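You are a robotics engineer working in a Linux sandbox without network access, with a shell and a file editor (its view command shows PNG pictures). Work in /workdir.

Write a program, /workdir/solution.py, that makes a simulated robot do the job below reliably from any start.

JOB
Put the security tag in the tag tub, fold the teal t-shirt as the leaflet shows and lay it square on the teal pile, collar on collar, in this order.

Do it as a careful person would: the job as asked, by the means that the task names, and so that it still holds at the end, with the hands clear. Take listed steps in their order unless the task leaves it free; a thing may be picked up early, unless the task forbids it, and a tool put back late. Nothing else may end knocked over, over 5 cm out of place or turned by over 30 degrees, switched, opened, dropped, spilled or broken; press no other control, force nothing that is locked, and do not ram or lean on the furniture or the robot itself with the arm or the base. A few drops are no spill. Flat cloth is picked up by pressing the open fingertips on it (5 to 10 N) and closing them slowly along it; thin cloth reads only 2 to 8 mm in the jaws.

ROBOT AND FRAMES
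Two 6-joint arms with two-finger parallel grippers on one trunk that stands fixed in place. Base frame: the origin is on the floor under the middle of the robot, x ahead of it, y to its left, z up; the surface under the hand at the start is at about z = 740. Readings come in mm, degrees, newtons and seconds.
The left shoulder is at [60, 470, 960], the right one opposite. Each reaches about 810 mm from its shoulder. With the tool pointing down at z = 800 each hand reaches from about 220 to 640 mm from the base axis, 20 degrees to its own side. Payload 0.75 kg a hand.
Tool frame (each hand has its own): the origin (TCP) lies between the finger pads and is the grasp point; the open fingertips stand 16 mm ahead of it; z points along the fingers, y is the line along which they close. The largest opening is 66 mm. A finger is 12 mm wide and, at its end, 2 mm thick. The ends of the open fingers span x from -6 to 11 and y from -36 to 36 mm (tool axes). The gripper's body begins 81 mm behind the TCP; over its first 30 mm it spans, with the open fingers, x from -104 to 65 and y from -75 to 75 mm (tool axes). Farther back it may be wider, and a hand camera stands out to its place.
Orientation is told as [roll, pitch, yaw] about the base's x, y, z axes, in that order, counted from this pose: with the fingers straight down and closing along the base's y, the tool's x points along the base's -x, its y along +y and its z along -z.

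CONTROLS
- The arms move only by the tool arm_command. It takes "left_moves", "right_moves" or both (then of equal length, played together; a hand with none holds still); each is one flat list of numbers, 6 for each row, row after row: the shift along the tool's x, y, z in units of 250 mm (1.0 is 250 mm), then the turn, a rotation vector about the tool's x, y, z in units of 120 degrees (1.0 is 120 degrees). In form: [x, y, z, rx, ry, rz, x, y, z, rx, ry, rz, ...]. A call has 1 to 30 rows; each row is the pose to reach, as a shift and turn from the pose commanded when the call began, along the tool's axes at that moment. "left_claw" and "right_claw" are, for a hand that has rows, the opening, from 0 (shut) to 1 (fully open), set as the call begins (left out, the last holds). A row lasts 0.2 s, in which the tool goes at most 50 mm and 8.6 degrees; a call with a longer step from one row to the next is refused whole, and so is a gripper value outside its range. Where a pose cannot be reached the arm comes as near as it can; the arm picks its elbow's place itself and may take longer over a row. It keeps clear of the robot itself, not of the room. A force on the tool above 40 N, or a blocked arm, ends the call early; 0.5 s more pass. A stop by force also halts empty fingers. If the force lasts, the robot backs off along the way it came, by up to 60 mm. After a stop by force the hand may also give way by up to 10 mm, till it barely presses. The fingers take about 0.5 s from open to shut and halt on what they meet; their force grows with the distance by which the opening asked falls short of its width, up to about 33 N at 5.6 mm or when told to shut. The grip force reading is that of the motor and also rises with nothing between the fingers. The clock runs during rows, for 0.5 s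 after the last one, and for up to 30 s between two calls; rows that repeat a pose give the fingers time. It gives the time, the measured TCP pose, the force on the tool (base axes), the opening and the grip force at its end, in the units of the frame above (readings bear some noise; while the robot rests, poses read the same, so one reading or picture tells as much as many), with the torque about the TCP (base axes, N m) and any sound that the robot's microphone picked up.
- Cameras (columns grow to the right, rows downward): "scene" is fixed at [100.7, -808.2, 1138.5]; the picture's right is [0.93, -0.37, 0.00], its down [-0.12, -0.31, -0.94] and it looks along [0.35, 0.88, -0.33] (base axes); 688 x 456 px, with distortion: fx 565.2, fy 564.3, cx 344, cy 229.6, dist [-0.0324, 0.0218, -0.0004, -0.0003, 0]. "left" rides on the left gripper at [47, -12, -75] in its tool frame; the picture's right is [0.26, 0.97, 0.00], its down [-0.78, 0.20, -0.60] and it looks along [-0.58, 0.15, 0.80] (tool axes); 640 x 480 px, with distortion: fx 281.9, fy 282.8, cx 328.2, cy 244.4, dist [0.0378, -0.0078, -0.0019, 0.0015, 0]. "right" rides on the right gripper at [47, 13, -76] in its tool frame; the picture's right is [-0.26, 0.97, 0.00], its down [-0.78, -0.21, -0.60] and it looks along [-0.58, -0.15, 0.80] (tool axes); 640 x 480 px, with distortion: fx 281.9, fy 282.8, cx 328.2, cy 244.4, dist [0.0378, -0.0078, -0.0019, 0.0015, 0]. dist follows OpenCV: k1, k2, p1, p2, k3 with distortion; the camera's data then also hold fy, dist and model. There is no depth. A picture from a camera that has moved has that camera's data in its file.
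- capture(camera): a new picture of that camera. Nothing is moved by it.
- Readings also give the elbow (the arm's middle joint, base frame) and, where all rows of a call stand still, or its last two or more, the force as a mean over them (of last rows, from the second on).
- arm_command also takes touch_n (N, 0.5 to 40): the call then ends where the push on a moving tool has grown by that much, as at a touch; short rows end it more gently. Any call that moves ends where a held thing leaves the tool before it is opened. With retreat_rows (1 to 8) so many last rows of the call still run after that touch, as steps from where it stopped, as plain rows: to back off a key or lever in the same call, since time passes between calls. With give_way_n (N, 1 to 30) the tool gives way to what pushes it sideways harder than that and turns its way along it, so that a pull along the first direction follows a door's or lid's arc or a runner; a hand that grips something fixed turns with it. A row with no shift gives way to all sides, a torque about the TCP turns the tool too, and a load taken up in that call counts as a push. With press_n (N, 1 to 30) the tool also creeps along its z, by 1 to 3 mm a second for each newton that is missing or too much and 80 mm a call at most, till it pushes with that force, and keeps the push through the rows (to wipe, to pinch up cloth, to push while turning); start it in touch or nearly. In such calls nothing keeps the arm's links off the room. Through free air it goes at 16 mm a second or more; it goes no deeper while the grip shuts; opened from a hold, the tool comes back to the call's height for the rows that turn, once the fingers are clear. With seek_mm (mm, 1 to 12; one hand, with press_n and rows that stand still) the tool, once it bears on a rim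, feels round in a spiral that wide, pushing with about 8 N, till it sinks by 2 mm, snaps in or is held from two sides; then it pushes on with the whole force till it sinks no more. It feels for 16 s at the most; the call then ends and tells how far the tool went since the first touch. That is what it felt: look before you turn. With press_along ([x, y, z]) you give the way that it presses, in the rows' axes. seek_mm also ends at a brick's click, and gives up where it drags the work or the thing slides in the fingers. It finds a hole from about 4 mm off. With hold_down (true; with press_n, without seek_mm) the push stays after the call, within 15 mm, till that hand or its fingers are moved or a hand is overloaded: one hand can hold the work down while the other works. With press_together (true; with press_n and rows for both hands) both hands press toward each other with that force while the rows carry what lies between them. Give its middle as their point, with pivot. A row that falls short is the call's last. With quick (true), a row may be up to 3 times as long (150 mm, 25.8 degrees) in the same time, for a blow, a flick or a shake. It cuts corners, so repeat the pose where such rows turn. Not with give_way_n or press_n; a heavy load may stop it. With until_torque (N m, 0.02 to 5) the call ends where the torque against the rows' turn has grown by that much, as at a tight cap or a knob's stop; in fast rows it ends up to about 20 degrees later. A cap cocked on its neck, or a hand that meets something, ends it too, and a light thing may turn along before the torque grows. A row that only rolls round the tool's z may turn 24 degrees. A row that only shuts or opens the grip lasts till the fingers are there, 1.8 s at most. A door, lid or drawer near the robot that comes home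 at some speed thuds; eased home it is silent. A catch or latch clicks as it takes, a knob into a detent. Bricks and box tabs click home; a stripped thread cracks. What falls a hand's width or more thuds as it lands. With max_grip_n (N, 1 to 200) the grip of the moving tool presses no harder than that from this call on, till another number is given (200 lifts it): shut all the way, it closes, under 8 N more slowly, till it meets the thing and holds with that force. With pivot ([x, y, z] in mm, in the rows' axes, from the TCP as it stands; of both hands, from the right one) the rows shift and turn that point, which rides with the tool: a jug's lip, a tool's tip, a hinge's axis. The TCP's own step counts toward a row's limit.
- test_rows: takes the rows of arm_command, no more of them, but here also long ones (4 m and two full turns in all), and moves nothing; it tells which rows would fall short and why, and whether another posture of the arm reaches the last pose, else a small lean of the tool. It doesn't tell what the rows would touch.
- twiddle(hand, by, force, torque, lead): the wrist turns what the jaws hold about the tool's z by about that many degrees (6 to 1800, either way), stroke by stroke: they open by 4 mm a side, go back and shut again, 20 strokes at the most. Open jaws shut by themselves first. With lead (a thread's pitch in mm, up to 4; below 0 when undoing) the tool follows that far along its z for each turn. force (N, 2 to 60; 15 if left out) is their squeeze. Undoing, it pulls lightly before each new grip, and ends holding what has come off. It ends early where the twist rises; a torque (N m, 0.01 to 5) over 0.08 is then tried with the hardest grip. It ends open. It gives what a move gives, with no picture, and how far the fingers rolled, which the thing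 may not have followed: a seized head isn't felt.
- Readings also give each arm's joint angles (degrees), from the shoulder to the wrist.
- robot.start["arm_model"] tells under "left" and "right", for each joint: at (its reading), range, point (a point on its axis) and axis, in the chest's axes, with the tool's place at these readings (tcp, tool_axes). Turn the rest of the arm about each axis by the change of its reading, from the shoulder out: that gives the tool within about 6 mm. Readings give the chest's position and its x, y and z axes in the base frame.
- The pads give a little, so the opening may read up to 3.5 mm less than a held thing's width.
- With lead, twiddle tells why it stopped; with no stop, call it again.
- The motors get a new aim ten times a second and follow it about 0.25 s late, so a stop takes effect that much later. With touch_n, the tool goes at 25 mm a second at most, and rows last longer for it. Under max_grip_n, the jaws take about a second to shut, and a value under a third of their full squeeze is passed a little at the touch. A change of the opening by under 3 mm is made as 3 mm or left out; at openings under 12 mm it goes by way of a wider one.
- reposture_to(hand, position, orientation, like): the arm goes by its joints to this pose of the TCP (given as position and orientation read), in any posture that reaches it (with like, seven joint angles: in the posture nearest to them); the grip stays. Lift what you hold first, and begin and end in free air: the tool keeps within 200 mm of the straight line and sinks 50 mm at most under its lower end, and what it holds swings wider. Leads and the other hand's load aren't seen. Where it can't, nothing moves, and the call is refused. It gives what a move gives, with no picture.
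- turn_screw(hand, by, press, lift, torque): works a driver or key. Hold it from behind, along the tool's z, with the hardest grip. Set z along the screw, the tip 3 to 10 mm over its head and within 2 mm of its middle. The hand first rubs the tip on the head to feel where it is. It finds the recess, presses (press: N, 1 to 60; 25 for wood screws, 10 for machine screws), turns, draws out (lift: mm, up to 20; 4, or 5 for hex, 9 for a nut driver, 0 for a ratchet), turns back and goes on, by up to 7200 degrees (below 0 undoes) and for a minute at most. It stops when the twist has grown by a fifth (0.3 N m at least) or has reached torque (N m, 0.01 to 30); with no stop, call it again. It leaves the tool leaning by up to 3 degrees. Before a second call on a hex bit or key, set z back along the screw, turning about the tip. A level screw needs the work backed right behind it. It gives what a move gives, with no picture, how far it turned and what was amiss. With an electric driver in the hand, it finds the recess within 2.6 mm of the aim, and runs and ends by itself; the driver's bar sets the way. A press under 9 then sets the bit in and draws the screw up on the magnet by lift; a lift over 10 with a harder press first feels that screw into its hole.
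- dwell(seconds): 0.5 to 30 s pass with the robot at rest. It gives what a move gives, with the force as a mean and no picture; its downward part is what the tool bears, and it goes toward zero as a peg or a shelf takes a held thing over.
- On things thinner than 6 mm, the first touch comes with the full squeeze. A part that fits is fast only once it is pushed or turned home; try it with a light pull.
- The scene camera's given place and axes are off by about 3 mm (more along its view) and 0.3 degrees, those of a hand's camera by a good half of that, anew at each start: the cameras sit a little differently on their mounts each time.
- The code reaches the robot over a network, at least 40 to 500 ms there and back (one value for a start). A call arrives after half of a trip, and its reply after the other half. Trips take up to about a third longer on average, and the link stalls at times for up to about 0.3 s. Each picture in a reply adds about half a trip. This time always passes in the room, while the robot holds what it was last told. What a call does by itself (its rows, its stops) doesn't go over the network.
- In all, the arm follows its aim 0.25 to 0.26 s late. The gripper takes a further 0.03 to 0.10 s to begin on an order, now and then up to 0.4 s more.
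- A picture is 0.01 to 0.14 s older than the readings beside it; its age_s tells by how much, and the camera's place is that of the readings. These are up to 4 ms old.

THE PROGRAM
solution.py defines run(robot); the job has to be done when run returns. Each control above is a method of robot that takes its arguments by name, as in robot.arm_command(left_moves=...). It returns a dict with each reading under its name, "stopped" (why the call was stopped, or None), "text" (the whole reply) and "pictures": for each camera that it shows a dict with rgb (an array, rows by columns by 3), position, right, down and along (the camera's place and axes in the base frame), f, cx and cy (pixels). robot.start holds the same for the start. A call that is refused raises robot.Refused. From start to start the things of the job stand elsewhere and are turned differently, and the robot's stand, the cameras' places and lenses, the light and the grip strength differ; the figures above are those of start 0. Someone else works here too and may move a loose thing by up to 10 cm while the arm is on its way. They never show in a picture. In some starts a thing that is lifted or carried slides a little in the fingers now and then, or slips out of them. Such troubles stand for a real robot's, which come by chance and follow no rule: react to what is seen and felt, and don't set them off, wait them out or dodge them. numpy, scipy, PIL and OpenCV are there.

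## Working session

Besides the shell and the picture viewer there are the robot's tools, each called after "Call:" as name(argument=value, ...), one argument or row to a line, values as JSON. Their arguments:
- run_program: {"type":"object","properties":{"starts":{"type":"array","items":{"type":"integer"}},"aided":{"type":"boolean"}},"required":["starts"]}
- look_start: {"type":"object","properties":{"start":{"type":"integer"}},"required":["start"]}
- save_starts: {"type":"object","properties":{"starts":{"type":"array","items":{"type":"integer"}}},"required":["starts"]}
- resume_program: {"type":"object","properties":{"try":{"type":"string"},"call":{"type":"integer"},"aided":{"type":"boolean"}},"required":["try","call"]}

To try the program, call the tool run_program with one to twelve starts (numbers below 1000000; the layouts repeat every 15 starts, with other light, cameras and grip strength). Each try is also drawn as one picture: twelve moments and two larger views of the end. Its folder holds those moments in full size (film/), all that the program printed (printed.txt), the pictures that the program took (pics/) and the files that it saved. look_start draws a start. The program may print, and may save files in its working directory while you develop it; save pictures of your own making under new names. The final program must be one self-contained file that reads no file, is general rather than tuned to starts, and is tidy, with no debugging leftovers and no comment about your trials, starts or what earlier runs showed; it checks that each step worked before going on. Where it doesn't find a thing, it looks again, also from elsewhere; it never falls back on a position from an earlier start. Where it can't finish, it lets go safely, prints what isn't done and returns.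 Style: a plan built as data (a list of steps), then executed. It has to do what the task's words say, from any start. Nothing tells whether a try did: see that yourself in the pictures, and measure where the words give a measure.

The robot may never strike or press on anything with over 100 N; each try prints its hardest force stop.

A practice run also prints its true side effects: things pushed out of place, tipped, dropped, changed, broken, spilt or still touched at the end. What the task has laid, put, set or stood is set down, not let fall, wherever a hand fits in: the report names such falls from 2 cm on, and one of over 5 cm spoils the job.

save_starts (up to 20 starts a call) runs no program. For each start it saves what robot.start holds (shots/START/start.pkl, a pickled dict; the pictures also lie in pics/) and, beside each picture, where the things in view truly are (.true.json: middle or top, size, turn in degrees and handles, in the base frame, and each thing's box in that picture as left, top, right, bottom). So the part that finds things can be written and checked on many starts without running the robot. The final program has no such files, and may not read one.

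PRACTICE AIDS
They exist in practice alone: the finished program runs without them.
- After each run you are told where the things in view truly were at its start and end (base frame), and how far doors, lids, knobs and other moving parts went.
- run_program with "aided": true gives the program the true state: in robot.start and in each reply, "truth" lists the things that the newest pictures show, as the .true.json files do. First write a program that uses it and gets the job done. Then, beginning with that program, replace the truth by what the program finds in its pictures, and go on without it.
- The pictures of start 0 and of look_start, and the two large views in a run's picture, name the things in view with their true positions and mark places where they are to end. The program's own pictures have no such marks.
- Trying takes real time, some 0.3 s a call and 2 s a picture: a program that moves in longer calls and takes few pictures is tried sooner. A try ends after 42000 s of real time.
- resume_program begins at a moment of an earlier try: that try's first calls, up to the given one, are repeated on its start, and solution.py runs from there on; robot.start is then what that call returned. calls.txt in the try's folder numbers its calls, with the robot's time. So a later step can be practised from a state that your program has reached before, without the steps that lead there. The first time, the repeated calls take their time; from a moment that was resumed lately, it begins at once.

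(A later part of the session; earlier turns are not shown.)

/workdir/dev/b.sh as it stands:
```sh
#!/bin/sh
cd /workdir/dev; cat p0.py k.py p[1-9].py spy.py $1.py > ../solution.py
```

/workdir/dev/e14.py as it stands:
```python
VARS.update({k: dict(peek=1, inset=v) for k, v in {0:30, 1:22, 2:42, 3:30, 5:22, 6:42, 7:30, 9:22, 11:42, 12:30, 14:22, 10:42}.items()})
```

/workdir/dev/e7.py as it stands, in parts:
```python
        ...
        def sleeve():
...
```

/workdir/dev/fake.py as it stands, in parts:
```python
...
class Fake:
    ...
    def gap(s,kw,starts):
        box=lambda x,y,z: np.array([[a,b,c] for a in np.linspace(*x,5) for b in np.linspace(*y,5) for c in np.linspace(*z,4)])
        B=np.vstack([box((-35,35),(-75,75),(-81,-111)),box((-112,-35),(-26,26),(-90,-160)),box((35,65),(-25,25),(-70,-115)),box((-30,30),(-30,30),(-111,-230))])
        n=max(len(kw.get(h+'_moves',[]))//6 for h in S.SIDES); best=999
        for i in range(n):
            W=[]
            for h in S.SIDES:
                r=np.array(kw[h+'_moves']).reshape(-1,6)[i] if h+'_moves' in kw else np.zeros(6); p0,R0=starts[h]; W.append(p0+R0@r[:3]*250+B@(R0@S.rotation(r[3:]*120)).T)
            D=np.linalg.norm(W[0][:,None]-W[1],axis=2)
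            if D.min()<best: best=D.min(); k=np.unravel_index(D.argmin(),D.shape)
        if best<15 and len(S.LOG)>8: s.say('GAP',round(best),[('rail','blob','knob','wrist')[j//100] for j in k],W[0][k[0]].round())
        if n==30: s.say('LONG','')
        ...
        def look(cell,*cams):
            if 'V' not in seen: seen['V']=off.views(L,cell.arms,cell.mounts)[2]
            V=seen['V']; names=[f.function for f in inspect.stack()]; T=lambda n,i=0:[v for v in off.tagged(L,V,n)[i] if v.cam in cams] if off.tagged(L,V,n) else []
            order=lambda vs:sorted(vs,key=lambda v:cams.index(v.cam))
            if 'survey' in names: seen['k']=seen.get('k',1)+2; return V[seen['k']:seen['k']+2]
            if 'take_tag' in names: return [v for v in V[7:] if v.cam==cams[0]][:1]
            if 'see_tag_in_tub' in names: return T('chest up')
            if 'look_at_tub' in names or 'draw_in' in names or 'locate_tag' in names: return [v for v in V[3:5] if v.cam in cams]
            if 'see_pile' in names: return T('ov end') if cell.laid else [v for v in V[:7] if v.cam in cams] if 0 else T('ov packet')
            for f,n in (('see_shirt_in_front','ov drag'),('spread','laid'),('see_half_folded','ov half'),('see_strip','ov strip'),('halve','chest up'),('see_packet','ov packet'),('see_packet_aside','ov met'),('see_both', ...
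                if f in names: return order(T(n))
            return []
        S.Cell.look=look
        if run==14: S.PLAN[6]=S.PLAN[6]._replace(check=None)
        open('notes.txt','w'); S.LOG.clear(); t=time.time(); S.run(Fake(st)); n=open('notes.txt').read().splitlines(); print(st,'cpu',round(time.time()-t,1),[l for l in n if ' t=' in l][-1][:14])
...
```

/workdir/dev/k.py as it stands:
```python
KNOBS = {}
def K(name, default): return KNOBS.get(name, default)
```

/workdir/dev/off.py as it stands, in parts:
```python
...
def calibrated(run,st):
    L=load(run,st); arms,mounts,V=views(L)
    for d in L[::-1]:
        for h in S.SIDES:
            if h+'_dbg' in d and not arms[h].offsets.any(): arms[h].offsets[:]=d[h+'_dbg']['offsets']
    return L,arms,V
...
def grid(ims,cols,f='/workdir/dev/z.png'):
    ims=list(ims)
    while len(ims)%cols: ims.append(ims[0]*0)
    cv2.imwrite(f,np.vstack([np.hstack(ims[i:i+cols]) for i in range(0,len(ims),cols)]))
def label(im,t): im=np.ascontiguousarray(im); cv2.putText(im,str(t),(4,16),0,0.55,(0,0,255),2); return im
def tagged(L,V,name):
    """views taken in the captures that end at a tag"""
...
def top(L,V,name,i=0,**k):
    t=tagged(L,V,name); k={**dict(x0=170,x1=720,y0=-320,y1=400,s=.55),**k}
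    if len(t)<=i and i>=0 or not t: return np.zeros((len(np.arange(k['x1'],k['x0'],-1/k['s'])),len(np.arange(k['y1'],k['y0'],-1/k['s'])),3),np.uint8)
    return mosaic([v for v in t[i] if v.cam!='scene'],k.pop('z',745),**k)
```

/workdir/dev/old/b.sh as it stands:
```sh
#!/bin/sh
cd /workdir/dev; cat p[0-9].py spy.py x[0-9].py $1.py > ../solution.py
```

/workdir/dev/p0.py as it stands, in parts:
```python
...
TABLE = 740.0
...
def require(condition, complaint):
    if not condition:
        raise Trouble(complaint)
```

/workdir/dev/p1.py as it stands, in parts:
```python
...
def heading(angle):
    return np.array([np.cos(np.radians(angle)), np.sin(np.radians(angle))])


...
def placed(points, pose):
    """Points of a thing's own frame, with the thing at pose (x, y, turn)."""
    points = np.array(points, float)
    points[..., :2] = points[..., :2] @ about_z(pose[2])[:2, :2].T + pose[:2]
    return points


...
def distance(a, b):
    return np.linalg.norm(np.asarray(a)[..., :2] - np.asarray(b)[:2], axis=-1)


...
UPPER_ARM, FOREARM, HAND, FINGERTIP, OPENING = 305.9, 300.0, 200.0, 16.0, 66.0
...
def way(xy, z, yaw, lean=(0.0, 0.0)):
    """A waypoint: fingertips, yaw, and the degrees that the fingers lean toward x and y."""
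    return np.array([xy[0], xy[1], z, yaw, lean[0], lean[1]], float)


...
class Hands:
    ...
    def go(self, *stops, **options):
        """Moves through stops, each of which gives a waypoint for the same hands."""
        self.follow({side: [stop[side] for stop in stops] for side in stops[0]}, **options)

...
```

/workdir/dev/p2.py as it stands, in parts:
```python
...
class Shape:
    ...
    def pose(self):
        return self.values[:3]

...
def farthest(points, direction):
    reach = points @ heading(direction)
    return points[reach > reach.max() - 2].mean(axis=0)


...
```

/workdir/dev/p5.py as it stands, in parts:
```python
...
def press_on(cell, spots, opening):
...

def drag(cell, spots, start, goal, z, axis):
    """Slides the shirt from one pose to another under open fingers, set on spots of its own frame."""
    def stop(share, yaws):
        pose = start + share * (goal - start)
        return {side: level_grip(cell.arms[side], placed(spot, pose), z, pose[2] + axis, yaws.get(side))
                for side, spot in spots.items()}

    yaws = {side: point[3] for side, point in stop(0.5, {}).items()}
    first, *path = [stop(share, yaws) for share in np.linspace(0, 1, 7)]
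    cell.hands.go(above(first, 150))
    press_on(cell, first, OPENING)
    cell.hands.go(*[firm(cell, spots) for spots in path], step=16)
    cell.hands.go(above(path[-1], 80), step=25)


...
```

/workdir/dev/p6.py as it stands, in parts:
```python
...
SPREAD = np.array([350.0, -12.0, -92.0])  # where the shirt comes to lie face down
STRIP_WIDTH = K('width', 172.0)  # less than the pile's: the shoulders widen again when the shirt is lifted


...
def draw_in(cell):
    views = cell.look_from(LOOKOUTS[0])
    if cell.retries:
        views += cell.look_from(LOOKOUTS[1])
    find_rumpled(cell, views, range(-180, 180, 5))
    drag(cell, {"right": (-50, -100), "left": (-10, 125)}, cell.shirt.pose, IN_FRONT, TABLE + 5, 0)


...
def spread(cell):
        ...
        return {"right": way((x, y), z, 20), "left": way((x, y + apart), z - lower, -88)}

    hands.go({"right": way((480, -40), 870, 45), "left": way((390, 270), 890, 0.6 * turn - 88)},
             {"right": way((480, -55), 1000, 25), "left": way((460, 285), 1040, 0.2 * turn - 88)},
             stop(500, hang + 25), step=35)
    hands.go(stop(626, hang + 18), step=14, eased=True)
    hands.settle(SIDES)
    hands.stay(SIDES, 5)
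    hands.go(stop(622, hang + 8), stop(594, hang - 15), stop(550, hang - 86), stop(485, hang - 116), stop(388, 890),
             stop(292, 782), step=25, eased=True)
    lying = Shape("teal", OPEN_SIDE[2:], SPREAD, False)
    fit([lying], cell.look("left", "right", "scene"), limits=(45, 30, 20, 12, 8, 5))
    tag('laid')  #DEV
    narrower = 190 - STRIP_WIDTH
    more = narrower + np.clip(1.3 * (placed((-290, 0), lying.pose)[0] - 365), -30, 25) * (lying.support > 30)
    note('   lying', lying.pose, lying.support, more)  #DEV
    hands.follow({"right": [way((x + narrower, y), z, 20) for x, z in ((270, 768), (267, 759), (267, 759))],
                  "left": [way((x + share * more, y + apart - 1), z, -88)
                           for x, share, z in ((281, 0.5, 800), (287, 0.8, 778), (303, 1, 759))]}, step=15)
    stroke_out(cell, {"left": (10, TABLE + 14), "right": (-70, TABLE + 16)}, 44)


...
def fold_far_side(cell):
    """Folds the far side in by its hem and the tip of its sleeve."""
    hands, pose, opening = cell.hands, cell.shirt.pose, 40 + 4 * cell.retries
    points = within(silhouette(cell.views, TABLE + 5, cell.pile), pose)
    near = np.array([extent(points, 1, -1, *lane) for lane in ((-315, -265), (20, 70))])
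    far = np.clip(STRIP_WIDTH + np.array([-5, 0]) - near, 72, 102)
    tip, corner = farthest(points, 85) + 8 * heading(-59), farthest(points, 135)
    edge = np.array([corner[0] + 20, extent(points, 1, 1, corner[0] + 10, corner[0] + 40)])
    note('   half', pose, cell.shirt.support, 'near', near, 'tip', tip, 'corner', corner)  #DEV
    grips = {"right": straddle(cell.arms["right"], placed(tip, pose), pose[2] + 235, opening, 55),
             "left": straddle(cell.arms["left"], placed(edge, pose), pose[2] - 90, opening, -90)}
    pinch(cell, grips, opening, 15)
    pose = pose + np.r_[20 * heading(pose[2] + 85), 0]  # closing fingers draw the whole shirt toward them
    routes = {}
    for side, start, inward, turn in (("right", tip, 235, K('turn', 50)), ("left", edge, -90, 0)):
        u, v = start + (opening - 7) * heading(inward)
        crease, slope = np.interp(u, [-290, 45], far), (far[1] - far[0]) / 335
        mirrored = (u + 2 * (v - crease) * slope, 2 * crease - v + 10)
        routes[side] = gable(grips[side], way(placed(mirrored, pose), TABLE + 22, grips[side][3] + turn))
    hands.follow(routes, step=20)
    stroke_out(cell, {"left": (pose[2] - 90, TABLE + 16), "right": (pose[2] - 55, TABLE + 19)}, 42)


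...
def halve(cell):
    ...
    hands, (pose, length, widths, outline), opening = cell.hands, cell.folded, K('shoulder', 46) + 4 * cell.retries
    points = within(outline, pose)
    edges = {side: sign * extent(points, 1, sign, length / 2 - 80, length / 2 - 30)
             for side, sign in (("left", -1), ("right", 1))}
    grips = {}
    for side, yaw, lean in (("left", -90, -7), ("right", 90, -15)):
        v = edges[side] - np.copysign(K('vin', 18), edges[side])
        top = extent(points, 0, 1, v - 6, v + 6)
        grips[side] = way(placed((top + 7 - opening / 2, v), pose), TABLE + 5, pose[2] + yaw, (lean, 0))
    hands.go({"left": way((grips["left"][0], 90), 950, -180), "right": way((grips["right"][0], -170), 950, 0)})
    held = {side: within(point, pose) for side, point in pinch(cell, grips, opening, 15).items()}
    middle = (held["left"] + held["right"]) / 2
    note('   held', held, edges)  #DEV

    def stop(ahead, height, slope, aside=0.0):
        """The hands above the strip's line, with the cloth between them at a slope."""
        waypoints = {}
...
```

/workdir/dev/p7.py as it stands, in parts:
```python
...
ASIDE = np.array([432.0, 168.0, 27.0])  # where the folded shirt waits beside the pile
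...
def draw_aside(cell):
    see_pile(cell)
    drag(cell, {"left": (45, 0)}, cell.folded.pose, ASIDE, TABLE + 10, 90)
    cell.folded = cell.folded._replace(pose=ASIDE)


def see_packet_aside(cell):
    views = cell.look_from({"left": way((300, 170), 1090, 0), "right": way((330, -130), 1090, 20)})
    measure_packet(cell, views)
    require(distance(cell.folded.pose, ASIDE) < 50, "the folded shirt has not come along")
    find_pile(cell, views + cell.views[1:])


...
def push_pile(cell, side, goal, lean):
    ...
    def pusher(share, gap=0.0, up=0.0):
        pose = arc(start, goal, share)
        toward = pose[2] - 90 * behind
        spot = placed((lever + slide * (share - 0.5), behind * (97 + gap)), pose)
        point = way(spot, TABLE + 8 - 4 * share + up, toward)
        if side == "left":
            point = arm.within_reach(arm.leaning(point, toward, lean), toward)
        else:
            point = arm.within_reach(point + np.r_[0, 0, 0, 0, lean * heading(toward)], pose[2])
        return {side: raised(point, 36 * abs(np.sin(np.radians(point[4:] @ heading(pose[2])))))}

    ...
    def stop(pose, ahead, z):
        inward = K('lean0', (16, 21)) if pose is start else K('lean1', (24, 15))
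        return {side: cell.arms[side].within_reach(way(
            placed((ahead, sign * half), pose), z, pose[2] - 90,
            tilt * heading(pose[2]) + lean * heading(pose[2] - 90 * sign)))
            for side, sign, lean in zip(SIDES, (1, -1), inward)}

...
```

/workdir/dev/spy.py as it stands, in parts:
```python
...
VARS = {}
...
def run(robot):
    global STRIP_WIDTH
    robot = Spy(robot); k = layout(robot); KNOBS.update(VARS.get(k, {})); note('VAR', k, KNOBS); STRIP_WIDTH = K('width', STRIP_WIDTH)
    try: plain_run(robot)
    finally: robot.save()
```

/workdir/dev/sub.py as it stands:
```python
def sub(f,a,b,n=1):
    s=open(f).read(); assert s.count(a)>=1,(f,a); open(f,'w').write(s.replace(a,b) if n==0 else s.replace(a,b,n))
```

View /workdir/dev/z.png

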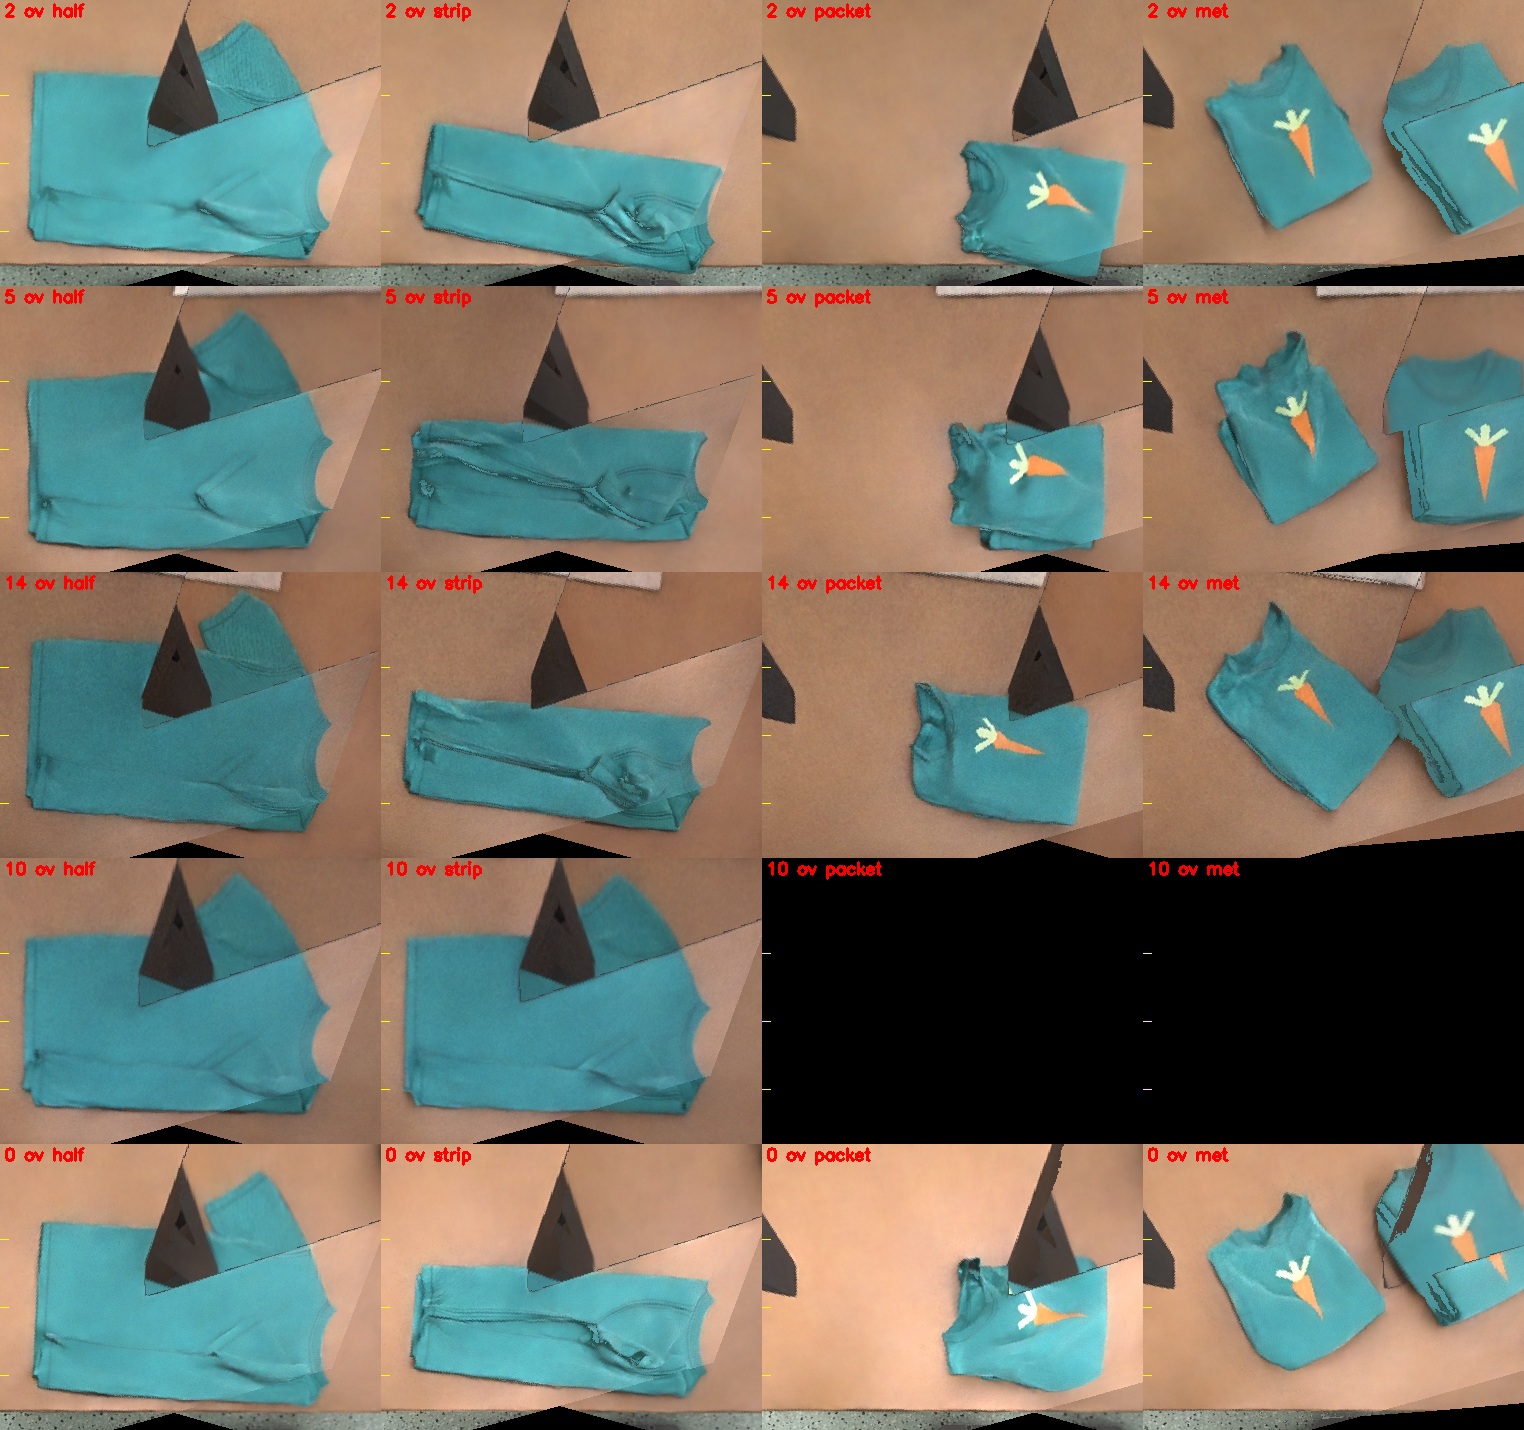

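```bash
cd /workdir/dev; f(){ awk -v a="$2" -v n=$3 '$0~a && !s{s=1} s&&n-->0' ../runs/015_start$1/notes.txt | grep -vE "SHIRT|capture|find" | sed -E 's/ w=[0-9]+//; s/ +/ /g; s/\[ /[/g' | cut -c1-170; echo; }; f 1 "STEP fold hem" 24 | tail -11; f 11 "STEP fold hem" 24 | tail -11;  for s in 3 14 7; do f $s "STEP draw the folded" 22 | grep " l n"; done; f 3 "STEP lay" 14
```

```text
 80 t=168.2 r n=1 at=[425.4 -77.5 744.1 -3.5 -14.3 1.4] miss=[-1.8 -8.4 -7.5] F=[4. 3.8 8.7] g=4.7 gf=21.5 
 81 t=170.3 l n=3 at=[289.6 -79.4 754. -183.7 -5.6 -3.2] miss=[-1.3 -0.6 5.9] F=[11.4 -21.9 -5.6] g=0.0 gf=16.6 
 81 t=170.3 r n=3 at=[421.6 -83.2 754.1 -3.7 -15.2 -0.2] miss=[1.7 -3.1 5.9] F=[6.6 5.8 -4.3] g=4.7 gf=20.6 
TROUBLE fold hem and collar together, face up the fingers missed the cloth
 82 t=171.4 r n=1 at=[425.3 -79.8 755.5 -3.8 -14.7 0.4] miss=[-3.5 -3.3 -1.4] F=[-13.5 -14.6 1.8] g=4.7 gf=21.2 
 83 t=172.8 r n=1 at=[425.5 -79.8 754.6 -3.7 -14.9 0.2] miss=[-3.7 -3.4 -0.5] F=[-15. -15.4 2.5] g=33.5 gf=0.0 
 84 t=175.6 l n=9 at=[291.4 -83.4 931.1 -183.3 -2.5 -10.4] miss=[-1.8 3.9 -1.1] F=[-1.9 7.6 -4.2] g=0.0 gf=16.2 
 84 t=175.6 r n=9 at=[424.3 -80.2 924.2 -3.7 -14.4 0.7] miss=[-2.6 -3.1 5.8] F=[1.3 1.1 -5.8] g=33.5 gf=0.1 
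 85 t=181.6 l n=25 at=[276.9 124.5 1093.6 -0.2 -0.2 -0.1] miss=[3. 5.4 -3.6] F=[5.1 -8.3 2.9] g=65.9 gf=0.1 
 85 t=181.6 r n=25 at=[283.2 -199.6 1091.5 -0.3 0.9 0.3] miss=[-2.9 -0.3 -1.6] F=[7.4 7.6 5.4] g=65.5 gf=0.0 

 82 t=151.9 r n=1 at=[430.5 -98.6 744.9 -4.2 -14.1 1.2] miss=[-2.1 -9.4 -8.2] F=[2.6 3.6 8.9] g=4.8 gf=21.3 
 83 t=153.2 l n=3 at=[297.1 -84.1 747.6 -184.7 -4.5 -5.3] miss=[0.7 -1.8 12.1] F=[1.8 -1.6 -5.7] g=0.0 gf=25.2 
 83 t=153.2 r n=3 at=[426.6 -103.5 756.2 -4.4 -15.1 -0.1] miss=[1.6 -4.8 3.8] F=[8.4 7.5 -5.3] g=4.4 gf=20.0 
TROUBLE fold hem and collar together, face up the fingers missed the cloth
 84 t=154.2 r n=1 at=[429.4 -100.5 758.9 -4.6 -14.5 0.4] miss=[-2.7 -2.9 -2.7] F=[-13. -11.8 4.2] g=4.4 gf=19.1 
 85 t=156.2 r n=1 at=[429.2 -99.2 758.9 -4.6 -14.4 0.6] miss=[-2.5 -4.1 -2.8] F=[0.4 -0.3 -0.6] g=34.0 gf=0.0 
 86 t=159.2 l n=10 at=[295.1 -84.9 917.3 -184.6 -1.8 -11.4] miss=[1.9 1. 12.4] F=[2. -4.9 -2.8] g=0.0 gf=25.1 
 86 t=159.2 r n=10 at=[429.3 -100.1 924.8 -3.9 -14.9 -0. ] miss=[-2.7 -3.3 5.2] F=[-5.4 -5.1 -4.9] g=34.0 gf=0.1 
 87 t=165.3 l n=26 at=[274.3 124.6 1087.7 -0.2 -0.1 0.3] miss=[5.6 5.5 2.2] F=[5.1 -10. 3.8] g=66.0 gf=0.0 
 87 t=165.3 r n=26 at=[284.1 -199.4 1092.6 -0. 1. 0.3] miss=[-3.8 -0.5 -2.6] F=[7.9 8.2 4.8] g=66.0 gf=0.1 

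 95 t=177.1 l n=6 at=[377.3 226.1 1058.8 -44.9 -0.3 -0.5] miss=[2.6 3.8 -8.9] F=[1.5 -2.6 2.8] g=65.6 gf=0.0 
101 t=182.8 l n=7 at=[357.9 45.6 907.2 -93.7 0.1 -0.2] miss=[1.9 2.2 -7.3] F=[-7.8 11.8 -1. ] g=65.6 gf=0.1 
102 t=184.3 l n=4 at=[358. 46. 775.9 -93.9 -0. -0.2] miss=[1.8 1.8 -5.9] F=[0.5 -1.1 3.1] g=65.6 gf=0.1 
103 t=185.8 l n=4 at=[358.2 45.8 749. -94.4 0.3 -0.5] miss=[1.7 2. -7.3] F=[-5.8 8.2 11.2] g=65.3 gf=0.1 
104 t=189.3 l n=14 at=[471.2 180.9 749.8 -153.2 0.3 -1. ] miss=[0.9 7.2 -7.5] F=[-10.9 5.2 5.4] g=65.6 gf=0.2 
105 t=190.9 l n=4 at=[470.1 188.7 826.6 -153.3 -0.8 -0.1] miss=[1.7 -0.3 3.5] F=[-0.2 -0.3 -6. ] g=65.6 gf=0.0 
106 t=195.6 l n=20 at=[296.9 167.9 1091.7 -0.1 0. -0.2] miss=[3.1 2.1 -1.8] F=[0.3 1.1 -5.4] g=65.6 gf=0.1 
 95 t=196.7 l n=6 at=[378.3 227.4 1056.6 -44.8 -0. -0.7] miss=[1.7 2.4 -6.6] F=[0. -0.8 2.8] g=66.0 gf=0.0 
101 t=204.1 l n=7 at=[371.4 67.5 905.6 -98.2 -0.1 -0.3] miss=[0.4 4.1 -5.6] F=[-8.3 12.6 -1.4] g=66.0 gf=0.0 
102 t=205.9 l n=4 at=[371.2 67.8 778.1 -99. 0. -0.3] miss=[0.7 3.8 -8.1] F=[2.2 -3.4 3. ] g=66.0 gf=0.1 
103 t=207.6 l n=4 at=[370.8 70. 748.3 -99. 0.6 -0.6] miss=[1.2 1.4 -6.2] F=[-4.6 5.1 12.8] g=65.7 gf=0.1 
104 t=210.7 l n=11 at=[472. 182.5 745.5 -152.8 0.1 -1. ] miss=[0.1 5.7 -3.2] F=[-11.6 4.3 5.7] g=66.0 gf=0.2 
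105 t=212.4 l n=4 at=[469.8 189.9 826.7 -152.6 -0.9 -0.1] miss=[2. -1.5 3.3] F=[-2.3 0.5 -5.2] g=66.0 gf=0.0 
106 t=217.4 l n=20 at=[299.5 169.8 1088.4 0.4 -0.2 0. ] miss=[0.4 0.2 1.6] F=[0.7 1.2 -6.7] g=66.0 gf=0.1 
 97 t=187.4 l n=6 at=[378. 229.1 1057.4 -44.9 -0.1 -0.9] miss=[1.9 0.7 -7.6] F=[0.1 -2.3 3.8] g=66.0 gf=0.0 
103 t=193.6 l n=7 at=[351.3 28.4 905.2 -94.7 0.3 -0.3] miss=[1.2 0.7 -5.2] F=[-8.5 12. -1.7] g=66.0 gf=0.2 
104 t=195.2 l n=4 at=[350.7 29.9 774.8 -95.2 0.2 -0.4] miss=[1.7 -0.8 -4.9] F=[0.8 -0.6 3.2] g=66.0 gf=0.0 
105 t=196.7 l n=4 at=[351.9 28.3 748.4 -95.1 0. -0.1] miss=[0.5 0.9 -7. ] F=[-6.7 9.6 11.6] g=65.8 gf=0.1 
106 t=200.5 l n=15 at=[470.4 177.6 749.7 -153.3 -0.3 -1.1] miss=[1.4 10.6 -7.6] F=[-1.7 -3.4 2.4] g=66.0 gf=0.0 
107 t=202.1 l n=4 at=[471.3 186.2 827.7 -152.9 -0.7 -0.1] miss=[0.5 2.3 2.2] F=[-0.6 0.1 -5.9] g=66.0 gf=0.1 
108 t=206.9 l n=20 at=[301.3 167. 1092.1 0.5 -0.2 -0.1] miss=[-1.4 2.9 -2.1] F=[0.8 0.3 -4.5] g=66.0 gf=0.1 
STEP lay the shirt on the pile 0
118 t=215.1 l n=7 at=[338.9 64.9 904.4 -26.5 21.1 6.2] miss=[2.4 0.5 -2.7] F=[0.5 -0.8 3.9] g=65.6 gf=0.1 
118 t=215.1 r n=7 at=[443.6 15.7 907.8 -25.9 -10.1 23.3] miss=[-4.1 0.5 -6.3] F=[-1.3 -0.6 1.4] g=66.0 gf=0.1 
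119 t=216.6 l n=4 at=[339.4 66. 775. -26.5 21.2 6.3] miss=[2. -0.6 -3.2] F=[1.1 -0.1 3.8] g=51.3 gf=0.0 
119 t=216.6 r n=4 at=[444.2 25.7 803.4 -26.1 -11.3 23.9] miss=[-4.7 -9. -31.7] F=[-7.4 -5.2 17.7] g=51.0 gf=0.0 
120 t=218.1 l n=3 at=[339.3 65.8 749.7 -26.8 21. 6.8] miss=[2. -0.3 -5.5] F=[4.4 -8.4 -4. ] g=51.7 gf=0.1 stopped in row 3 (right hand): the force on the tool passed its 
120 t=218.1 r n=3 at=[435.2 47.9 790.7 -24.2 -10.6 26.8] miss=[4.4 -30.5 -49.8] F=[-4.9 -4.6 1.1] g=51.3 gf=0.0 stopped in row 3 (right hand): the force on the tool passe
TROUBLE lay the shirt on the pile a move ended early: stopped in row 3 (right hand): the force on the tool passed its limit at 40 N (the readings are from after the stop)
121 t=220.6 l n=9 at=[337.3 64.3 933.3 -27. 20.4 6.6] miss=[1.8 1.5 -3.4] F=[0.8 0.4 -5.6] g=51.3 gf=0.1 
121 t=220.6 r n=9 at=[433.2 41.3 920.8 -24.8 -7.9 30.1] miss=[2. 6.4 9.1] F=[16.4 17.7 -0.5] g=51.7 gf=0.0 
TROUBLE lay the shirt on the pile the shirt is not on the pile
122 t=221.8 l n=1 at=[337.1 64.5 936.1 -27. 20.5 6.5] miss=[0.2 -0.2 -2.8] F=[0.6 -0.3 -5.9] g=51.3 gf=0.1 
122 t=221.8 r n=1 at=[432.2 35.2 925.2 -25. -8.2 29.5] miss=[0.9 6. 4.8] F=[6.9 8.1 -2.9] g=51.7 gf=0.0 
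STEP lay the shirt on the pile 1
```

```bash
cd /workdir/dev; cat > s12.py <<'E'
from off import *
run=int(sys.argv[1]); ims=[]
for st in map(int,sys.argv[2:]):
    L,arms,V=calibrated(run,st); B=tagged(L,V,'before')
    ims.append(label(top(L,V,'ov strip',0,x0=220,x1=520,y0=-190,y1=210,s=1.),st))
    for v in B[2]: ims.append(label(cv2.resize(v.rgb[::-1,::-1,::-1],(400,300)),f'{st} {v.cam}'))
    ims.append(label(top(L,V,'ov packet',0,x0=220,x1=520,y0=-190,y1=210,s=1.),st))
grid(ims,4)
E
python3 s12.py 15 1 11 7 3
```

```text
(no output)
```

View /workdir/dev/z.png

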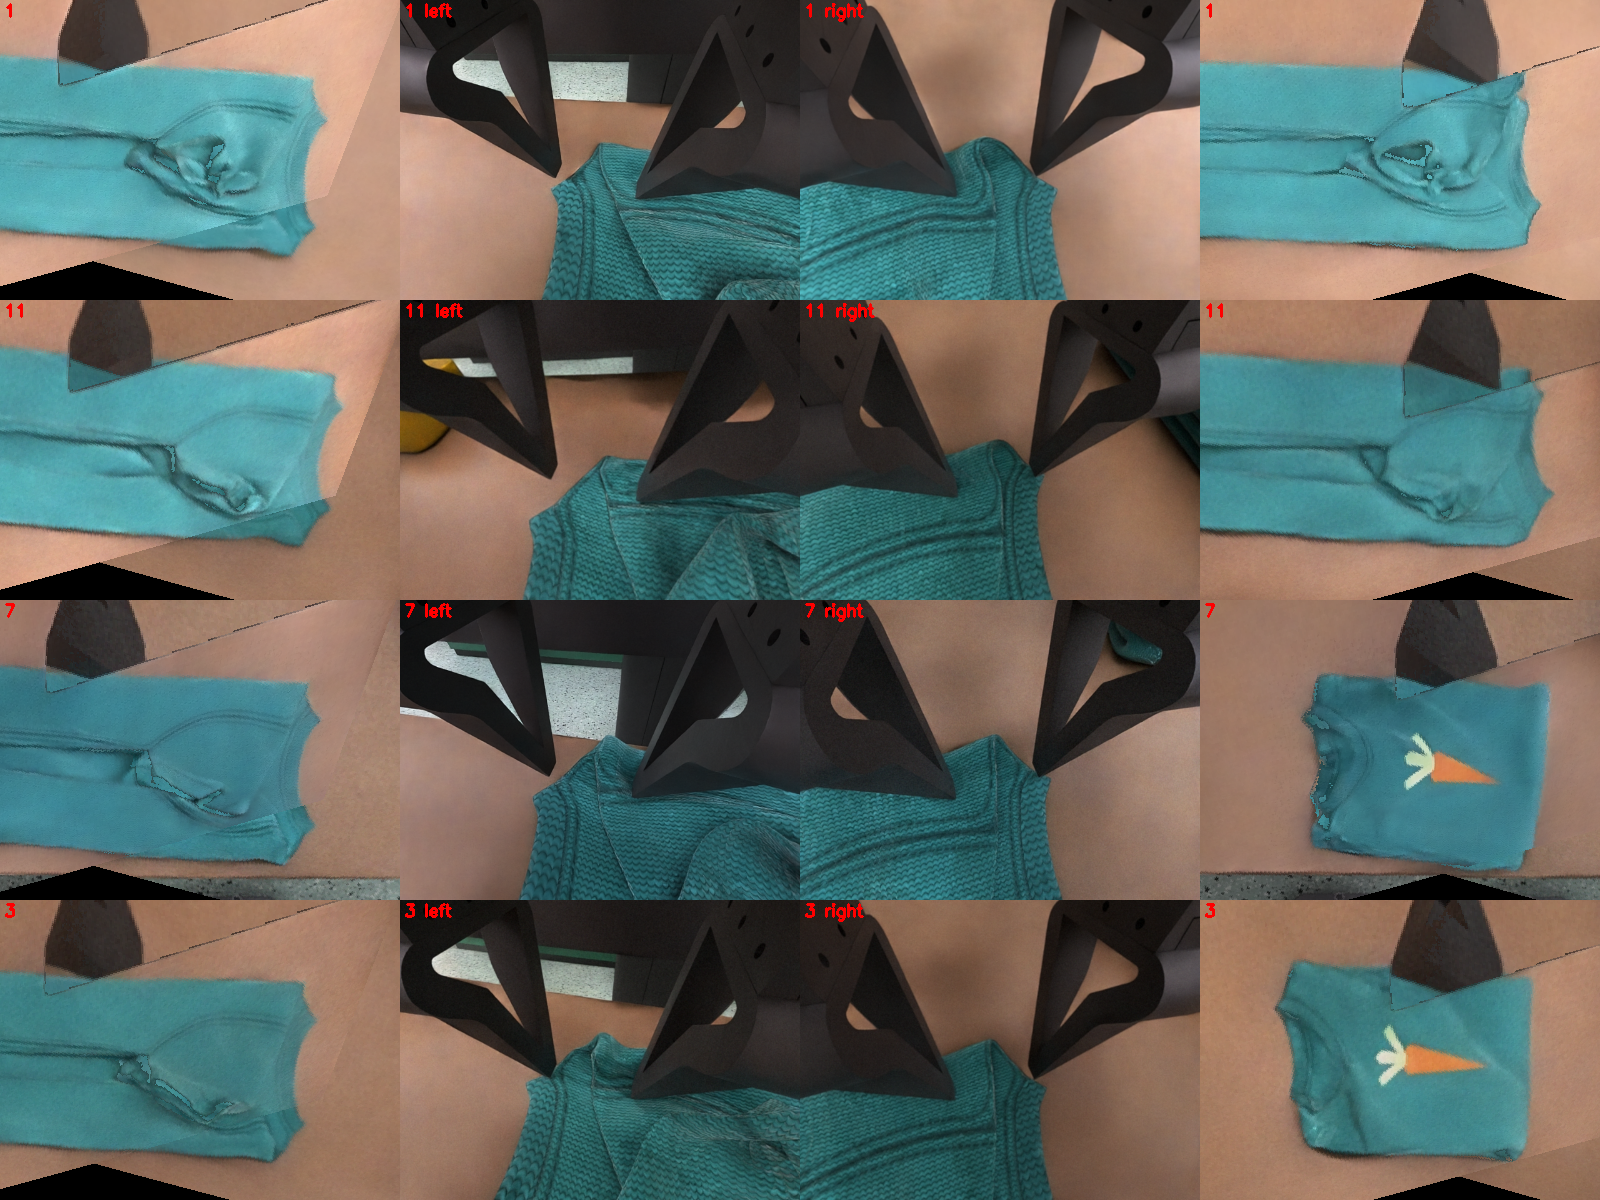

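```bash
cd /workdir/dev; python3 - <<'E'
from sub import sub
sub('p6.py','''stop(388, 890),
             stop(292, 782), step=25, eased=True)
''','''stop(388, 890),
             stop(K('dragx', 258) + 45, K('dragz', 830) + 18), stop(K('dragx', 258), K('dragz', 830)), step=25, eased=True)
    hands.go(stop(275, 790), step=15)
''')
sub('p6.py','''    narrower = 190 - STRIP_WIDTH
    more = narrower + np.clip(1.3 * (placed((-290, 0), lying.pose)[0] - 365), -30, 25) * (lying.support > 30)
''','''    narrower = K('narrower', 44)
    more = K('more', 12) + np.clip(placed((-290, 0), lying.pose)[0] - 365, -30, 25) * (lying.support > 30)
''')
sub('p6.py','''    far = np.clip(STRIP_WIDTH + np.array([-5, 0]) - near, 72, 102)
''','''    far = np.array([np.clip(K('hemw', 178) - near[0], 78, 100), K('farsh', 88)])
''')
sub('p6.py','''STRIP_WIDTH = K('width', 172.0)  # less than the pile's: the shoulders widen again when the shirt is lifted
''','')
sub('p6.py','''    tip, corner = farthest(points, 85) + 8 * heading(-59), farthest(points, 135)
''','''    sleeve = farthest(points, 85) + np.arange(8, 60, 4)[:, None] * heading(-59)
    tip = sleeve[np.argmax(distance(placed(sleeve, pose), cell.arms["right"].shoulder) < 725)]
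    corner = farthest(points, 135)
''')
sub('p6.py','TABLE + 19)}','TABLE + K("sz", 19))}')
sub('p6.py','''        grips[side] = way(placed((top + 7 - opening / 2, v), pose)''','''        grips[side] = way(placed((top + K('outside', 4) - opening / 2, v), pose)''')
sub('p5.py','def drag(cell, spots, start, goal, z, axis):','def drag(cell, spots, start, goal, z, axis, near_yaws):')
sub('p5.py','stop(0.5, {}).items()','stop(0.5, near_yaws).items()')
sub('p6.py','IN_FRONT, TABLE + 5, 0)','IN_FRONT, TABLE + 5, 0, {})')
sub('p7.py','''{"left": (45, 0)}, cell.folded.pose, ASIDE, TABLE + 10, 90)''','''{"left": (35, 40), "right": (-70, -40)}, cell.folded.pose, ASIDE, TABLE + 8, 90, {"left": 30})''')
sub('p7.py','''    require(distance(cell.folded.pose, ASIDE) < 50, "the folded shirt has not come along")
''','''    pose = cell.folded.pose
    require(distance(pose, ASIDE) < 35 and abs(pose[2] - ASIDE[2]) < 14, "the folded shirt has not come along")
''')
sub('p7.py','lean * heading(toward)], pose[2])','lean * heading(toward)])')
sub('spy.py','    global STRIP_WIDTH\n','')
sub('spy.py',"; STRIP_WIDTH = K('width', STRIP_WIDTH)",'')
sub('fake.py',"if run==14:","if run>=14:")
E
./b.sh e14; python3 fake.py 15 0 7 2 2>&1 | cut -c1-220; grep -n STEP /tmp/fk/notes.txt -A1 | grep -v "^--" | cut -c1-70
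```

```text
put the security tag in the tub: the tag is not in the tub
put the security tag in the tub: the fingers missed the tag
put the security tag in the tub: the tag is not in the tub
put the security tag in the tub: the fingers missed the tag
put the security tag in the tub: the tag is not in the tub
put the security tag in the tub: the fingers missed the tag
put the security tag in the tub: the tag is not in the tub
put the security tag in the tub: the fingers missed the tag
put the security tag in the tub: the tag is not in the tub
put the security tag in the tub: the fingers missed the tag
put the security tag in the tub: the tag is not in the tub
put the security tag in the tub: the fingers missed the tag
put the security tag in the tub: the tag is not in the tub
Not done: put the security tag in the tub; draw the shirt in front of the robot; spread it face down and fold its near side in; fold its far side and sleeve in; fold hem and collar together, face up; draw the folded shir
0 cpu 8.7  91 t=176.2 w=
  call 28 GAP 2 ['blob', 'blob'] [376.  -9. 843.]
  call 29 GAP 6 ['blob', 'blob'] [375.  -8. 943.]
  call 30 GAP 2 ['blob', 'blob'] [ 401.  293. 1121.]
  call 38 LONG 
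  call 62 GAP 14 ['knob', 'knob'] [362. -97. 862.]
  call 63 GAP 13 ['knob', 'knob'] [362. -95. 846.]
  call 64 GAP 14 ['knob', 'knob'] [359. -96. 826.]
  call 67 GAP 14 ['knob', 'knob'] [359. -96. 826.]
  call 68 GAP 12 ['knob', 'knob'] [363. -98. 871.]
  call 69 GAP 14 ['knob', 'knob'] [ 355. -122. 1029.]
  call 75 GAP 14 ['knob', 'knob'] [372.  88. 935.]
  call 81 GAP 2 ['knob', 'rail'] [ 312.  -44. 1002.]
  call 82 GAP 4 ['rail', 'blob'] [388. -12. 867.]
  call 83 GAP 5 ['rail', 'blob'] [390.  24. 838.]
  call 84 GAP 5 ['rail', 'blob'] [390.  24. 833.]
  call 85 GAP 2 ['rail', 'blob'] [459. 142. 849.]
  call 93 GAP 13 ['blob', 'knob'] [ 316.   73. 1014.]
Done.
7 cpu 10.2 123 t=256.2 w=
  call 28 GAP 4 ['blob', 'blob'] [362. -10. 895.]
  call 29 GAP 8 ['blob', 'blob'] [379. -28. 966.]
  call 30 GAP 6 ['blob', 'blob'] [ 402.  302. 1103.]
  call 50 BODY right [551. -98. 743.] [594.  -5. 743.]
  call 53 BODY right [551. -98. 743.] [594.  -5. 743.]
  call 61 GAP 10 ['knob', 'knob'] [327. -89. 859.]
  call 62 BODY left [159. -28. 833.] [256. -72. 748.]
  call 62 GAP 10 ['knob', 'knob'] [332. -64. 844.]
  call 63 BODY left [159. -28. 828.] [256. -74. 744.]
  call 63 GAP 13 ['knob', 'knob'] [ 322. -113.  839.]
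  call 66 BODY left [159. -28. 828.] [256. -74. 744.]
  call 66 GAP 13 ['knob', 'knob'] [ 322. -113.  839.]
  call 67 GAP 9 ['knob', 'knob'] [ 324. -116.  870.]
  call 68 GAP 12 ['knob', 'knob'] [ 309. -142. 1024.]
  call 70 GAP 11 ['knob', 'knob'] [348. -12. 934.]
  call 71 GAP 13 ['knob', 'knob'] [359.  55. 877.]
  call 74 GAP 8 ['knob', 'knob'] [363.  71. 949.]
  call 80 GAP 5 ['knob', 'rail'] [ 296.  -60. 1008.]
  call 81 GAP 4 ['knob', 'rail'] [292. -56. 872.]
  call 82 GAP 5 ['knob', 'rail'] [291. -56. 859.]
  call 83 GAP 5 ['knob', 'rail'] [291. -56. 854.]
  call 84 GAP 1 ['knob', 'rail'] [392. 180. 864.]
  call 92 GAP 5 ['blob', 'knob'] [ 315.   57. 1008.]
  call 93 GAP 2 ['blob', 'knob'] [314.  65. 904.]
  call 94 GAP 1 ['blob', 'knob'] [323.  62. 863.]
  call 95 GAP 4 ['blob', 'knob'] [345.  73. 865.]
  call 98 GAP 4 ['blob', 'knob'] [345.  73. 865.]
  call 99 GAP 1 ['blob', 'knob'] [357.  78. 902.]
  call 100 GAP 1 ['blob', 'knob'] [ 467.  139. 1164.]
  call 101 GAP 8 ['blob', 'knob'] [ 488.  -66. 1155.]
  call 102 GAP 12 ['blob', 'knob'] [ 479.  -74. 1151.]
  call 104 GAP 2 ['blob', 'knob'] [ 312. -191.  953.]
  call 105 GAP 7 ['blob', 'knob'] [ 332. -177.  961.]
  call 106 GAP 4 ['blob', 'knob'] [ 275. -208. 1067.]
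  call 107 GAP 9 ['blob', 'knob'] [ 427.  129. 1202.]
Done.
2 cpu 10.1 122 t=256.2 w=
2:STEP find the shirt, the pile and the tub 0
3-  1 t=2.0 w=0 l n=6 at=[ 260.  200. 1115.    0.   -0.    0.] miss=[-
11:STEP put the security tag in the tub 0
12-   find white 48 [476. 408.  15.] 0.94
43:STEP draw the shirt in front of the robot 0
44- 23 t=46.2 w=3 l n=11 at=[ 260.  200. 1115.    0.   -0.   -0.] miss
65:STEP spread it face down and fold its near side in 0
66- 31 t=68.8 w=5 l n=17 at=[363.3 271.4 757.  124.6   0.    0. ] miss
102:STEP fold its far side and sleeve in 0
103-   half [359.7  -2.7 -91.7] 130 near [83.7 95.9] tip [-13.8 240.2]
128:STEP fold hem and collar together, face up 0
129- 60 t=128.8 w=7 l n=25 at=[ 254.7   90.   945.  -180.     0.     0
167:STEP draw the folded shirt aside 0
168- 78 t=161.8 w=7 l n=6 at=[ 380.  230. 1050.  -45.   -0.   -0.] mis
185:STEP slide the pile within reach of both hands 0
186-   meet [ 513.5 -423.1   -0.6] [430. -95.  33.] 6.3997610637539735
200:STEP lay the shirt on the pile 0
201- 92 t=199.2 w=9 l n=13 at=[334.  157.3 896.7 -62.   20.8  -7.1] mi
235:STEP slide the pile back to its place 0
236-109 t=232.4 w=9 r n=8 at=[ 400. -400. 1050.    0.   -0.    0.] mis
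```

```bash
cd /workdir/dev; python3 - <<'E'
from sub import sub
sub('p5.py','z, axis, near_yaws):','z, axis, opening, near_yaws):')
sub('p5.py','press_on(cell, first, OPENING)','press_on(cell, first, opening)')
sub('p6.py','IN_FRONT, TABLE + 5, 0, {})','IN_FRONT, TABLE + 5, 0, OPENING, {})')
sub('p7.py','''{"left": (35, 40), "right": (-70, -40)}, cell.folded.pose, ASIDE, TABLE + 8, 90, {"left": 30})''','''{"left": (42, 56), "right": (-84, -56)}, cell.folded.pose, ASIDE, TABLE + 8, 90, 24, {"left": 30})''')
sub('fake.py',"return T('chest up')","return T('chest up' if run==14 else 'tub')")
sub('fake.py',"if best<15","if best<8")
E
echo > e14.py; ./b.sh e14; python3 fake.py 15 0 7 2>&1 | cut -c1-220; grep -A14 "STEP draw the folded" /tmp/fk/notes.txt | tail -7 | cut -c1-90
```

```text
  call 30 GAP 3 ['blob', 'blob'] [ 402.  300. 1100.]
  call 58 BODY left [185. -78. 840.] [290. -65. 755.]
  call 59 BODY left [184. -77. 818.] [290. -65. 734.]
  call 60 BODY left [184. -77. 818.] [290. -65. 734.]
Done.
0 cpu 10.1 114 t=252.4 w=
  call 28 GAP 2 ['blob', 'blob'] [376.  -9. 843.]
  call 29 GAP 6 ['blob', 'blob'] [375.  -8. 943.]
  call 30 GAP 2 ['blob', 'blob'] [ 401.  293. 1121.]
  call 36 LONG 
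  call 75 GAP 7 ['rail', 'blob'] [ 374.  -10. 1002.]
  call 76 GAP 5 ['rail', 'blob'] [373.  -3. 867.]
  call 77 GAP 5 ['rail', 'blob'] [374.  15. 839.]
  call 78 GAP 5 ['rail', 'blob'] [374.  15. 834.]
  call 79 GAP 2 ['rail', 'blob'] [473. 169. 867.]
Done.
7 cpu 10.1 115 t=256.4 w=
 76 t=171.8 w=8 l n=4 at=[296.3  31.  768.   85.1   0.    0. ] miss=[-0.  0. -0.] F=[0.1 0
 76 t=171.8 w=8 r n=4 at=[ 397.2 -104.   768.    85.1    0.    -0. ] miss=[0. 0. 0.] F=[-0
 77 t=173.2 w=8 l n=3 at=[296.3  31.  740.3  85.1  -0.   -0. ] miss=[-0.  0.  0.] F=[0.1 0
 77 t=173.2 w=8 r n=3 at=[ 397.2 -104.   740.4   85.1    0.    -0. ] miss=[ 0.  0. -0.] F=
 78 t=174.2 w=8 l n=1 at=[296.2  30.9 735.3  85.1  -0.   -0. ] miss=[-0.   0.1  5. ] F=[0.
 78 t=174.2 w=8 r n=1 at=[ 397.3 -104.   735.3   85.1    0.    -0. ] miss=[-0. -0.  5.] F=
 79 t=178.8 w=8 l n=19 at=[443.9 236.9 736.7  27.   -0.   -0. ] miss=[-0.  0.  5.] F=[0.1 
```

```bash
cd /workdir/dev; sed -i 's/TABLE + 8, 90, 24,/TABLE + 8, 78, 24,/' p7.py; cat > e14.py <<'E'
A=dict(narrower=44); B=dict(narrower=32, dragx=250); C=dict(narrower=44, dragx=285, dragz=880)
VARS.update({0:A, 2:A, 10:A, 11:A, 14:B, 5:B, 3:B, 6:B, 1:C, 9:C, 12:C, 7:C})
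for k in (0, 11, 5, 6, 9, 7): VARS[k] = dict(VARS[k], sz=16)
E
./b.sh e14; python3 fake.py 15 0 7 2>&1 | cut -c1-220; grep -A22 "STEP draw the folded" /tmp/fk/notes.txt | grep " r n" | cut -c1-90
```

```text
  call 30 GAP 3 ['blob', 'blob'] [ 402.  300. 1100.]
  call 58 BODY left [185. -78. 840.] [290. -65. 755.]
  call 59 BODY left [184. -77. 818.] [290. -65. 734.]
  call 60 BODY left [184. -77. 818.] [290. -65. 734.]
Done.
0 cpu 10.4 114 t=252.0 w=
  call 28 GAP 2 ['blob', 'blob'] [376.  -9. 843.]
  call 29 GAP 6 ['blob', 'blob'] [375.  -8. 943.]
  call 30 GAP 2 ['blob', 'blob'] [ 401.  293. 1121.]
  call 36 LONG 
Done.
7 cpu 9.3 115 t=256.2 w=
 73 t=163.6 w=7 r n=6 at=[ 290. -288. 1100.   -0.    0.   -0.] miss=[0. 0. 0.] F=[-0.1 -0.
 74 t=165.8 w=7 r n=7 at=[ 400. -448. 1100.   50.    0.   -0.] miss=[0. 0. 0.] F=[-0.1 -0.
 75 t=170.0 w=7 r n=17 at=[ 397.2 -104.   898.    73.1    0.    -0. ] miss=[0. 0. 0.] F=[-
 76 t=171.6 w=7 r n=4 at=[ 397.2 -104.   768.    73.1    0.    -0. ] miss=[0. 0. 0.] F=[-0
 77 t=173.0 w=7 r n=3 at=[ 397.2 -104.   740.4   73.1    0.    -0. ] miss=[ 0.  0. -0.] F=
 78 t=174.0 w=7 r n=1 at=[ 397.3 -104.   735.3   73.1    0.    -0. ] miss=[-0. -0.  5.] F=
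 79 t=178.6 w=7 r n=19 at=[382.6  80.  733.4  15.   19.2   5.1] miss=[-0. -0.  5.] F=[-0.1
 80 t=180.4 w=7 r n=5 at=[382.6  79.9 825.   15.   19.2   5.1] miss=[0.  0.1 5. ] F=[-0.1 
 81 t=184.2 w=8 r n=15 at=[ 537.  -445.9  913.    71.8    6.2   19. ] miss=[-0.  0.  5.] F
 82 t=185.8 w=8 r n=4 at=[ 537.  -445.9  768.    71.8    6.2   19. ] miss=[-0.1  0.   5. ]
 83 t=191.4 w=8 r n=24 at=[ 576.4 -156.6  749.3  132.    -6.    19.3] miss=[ 0.1 -0.  -0. 
```

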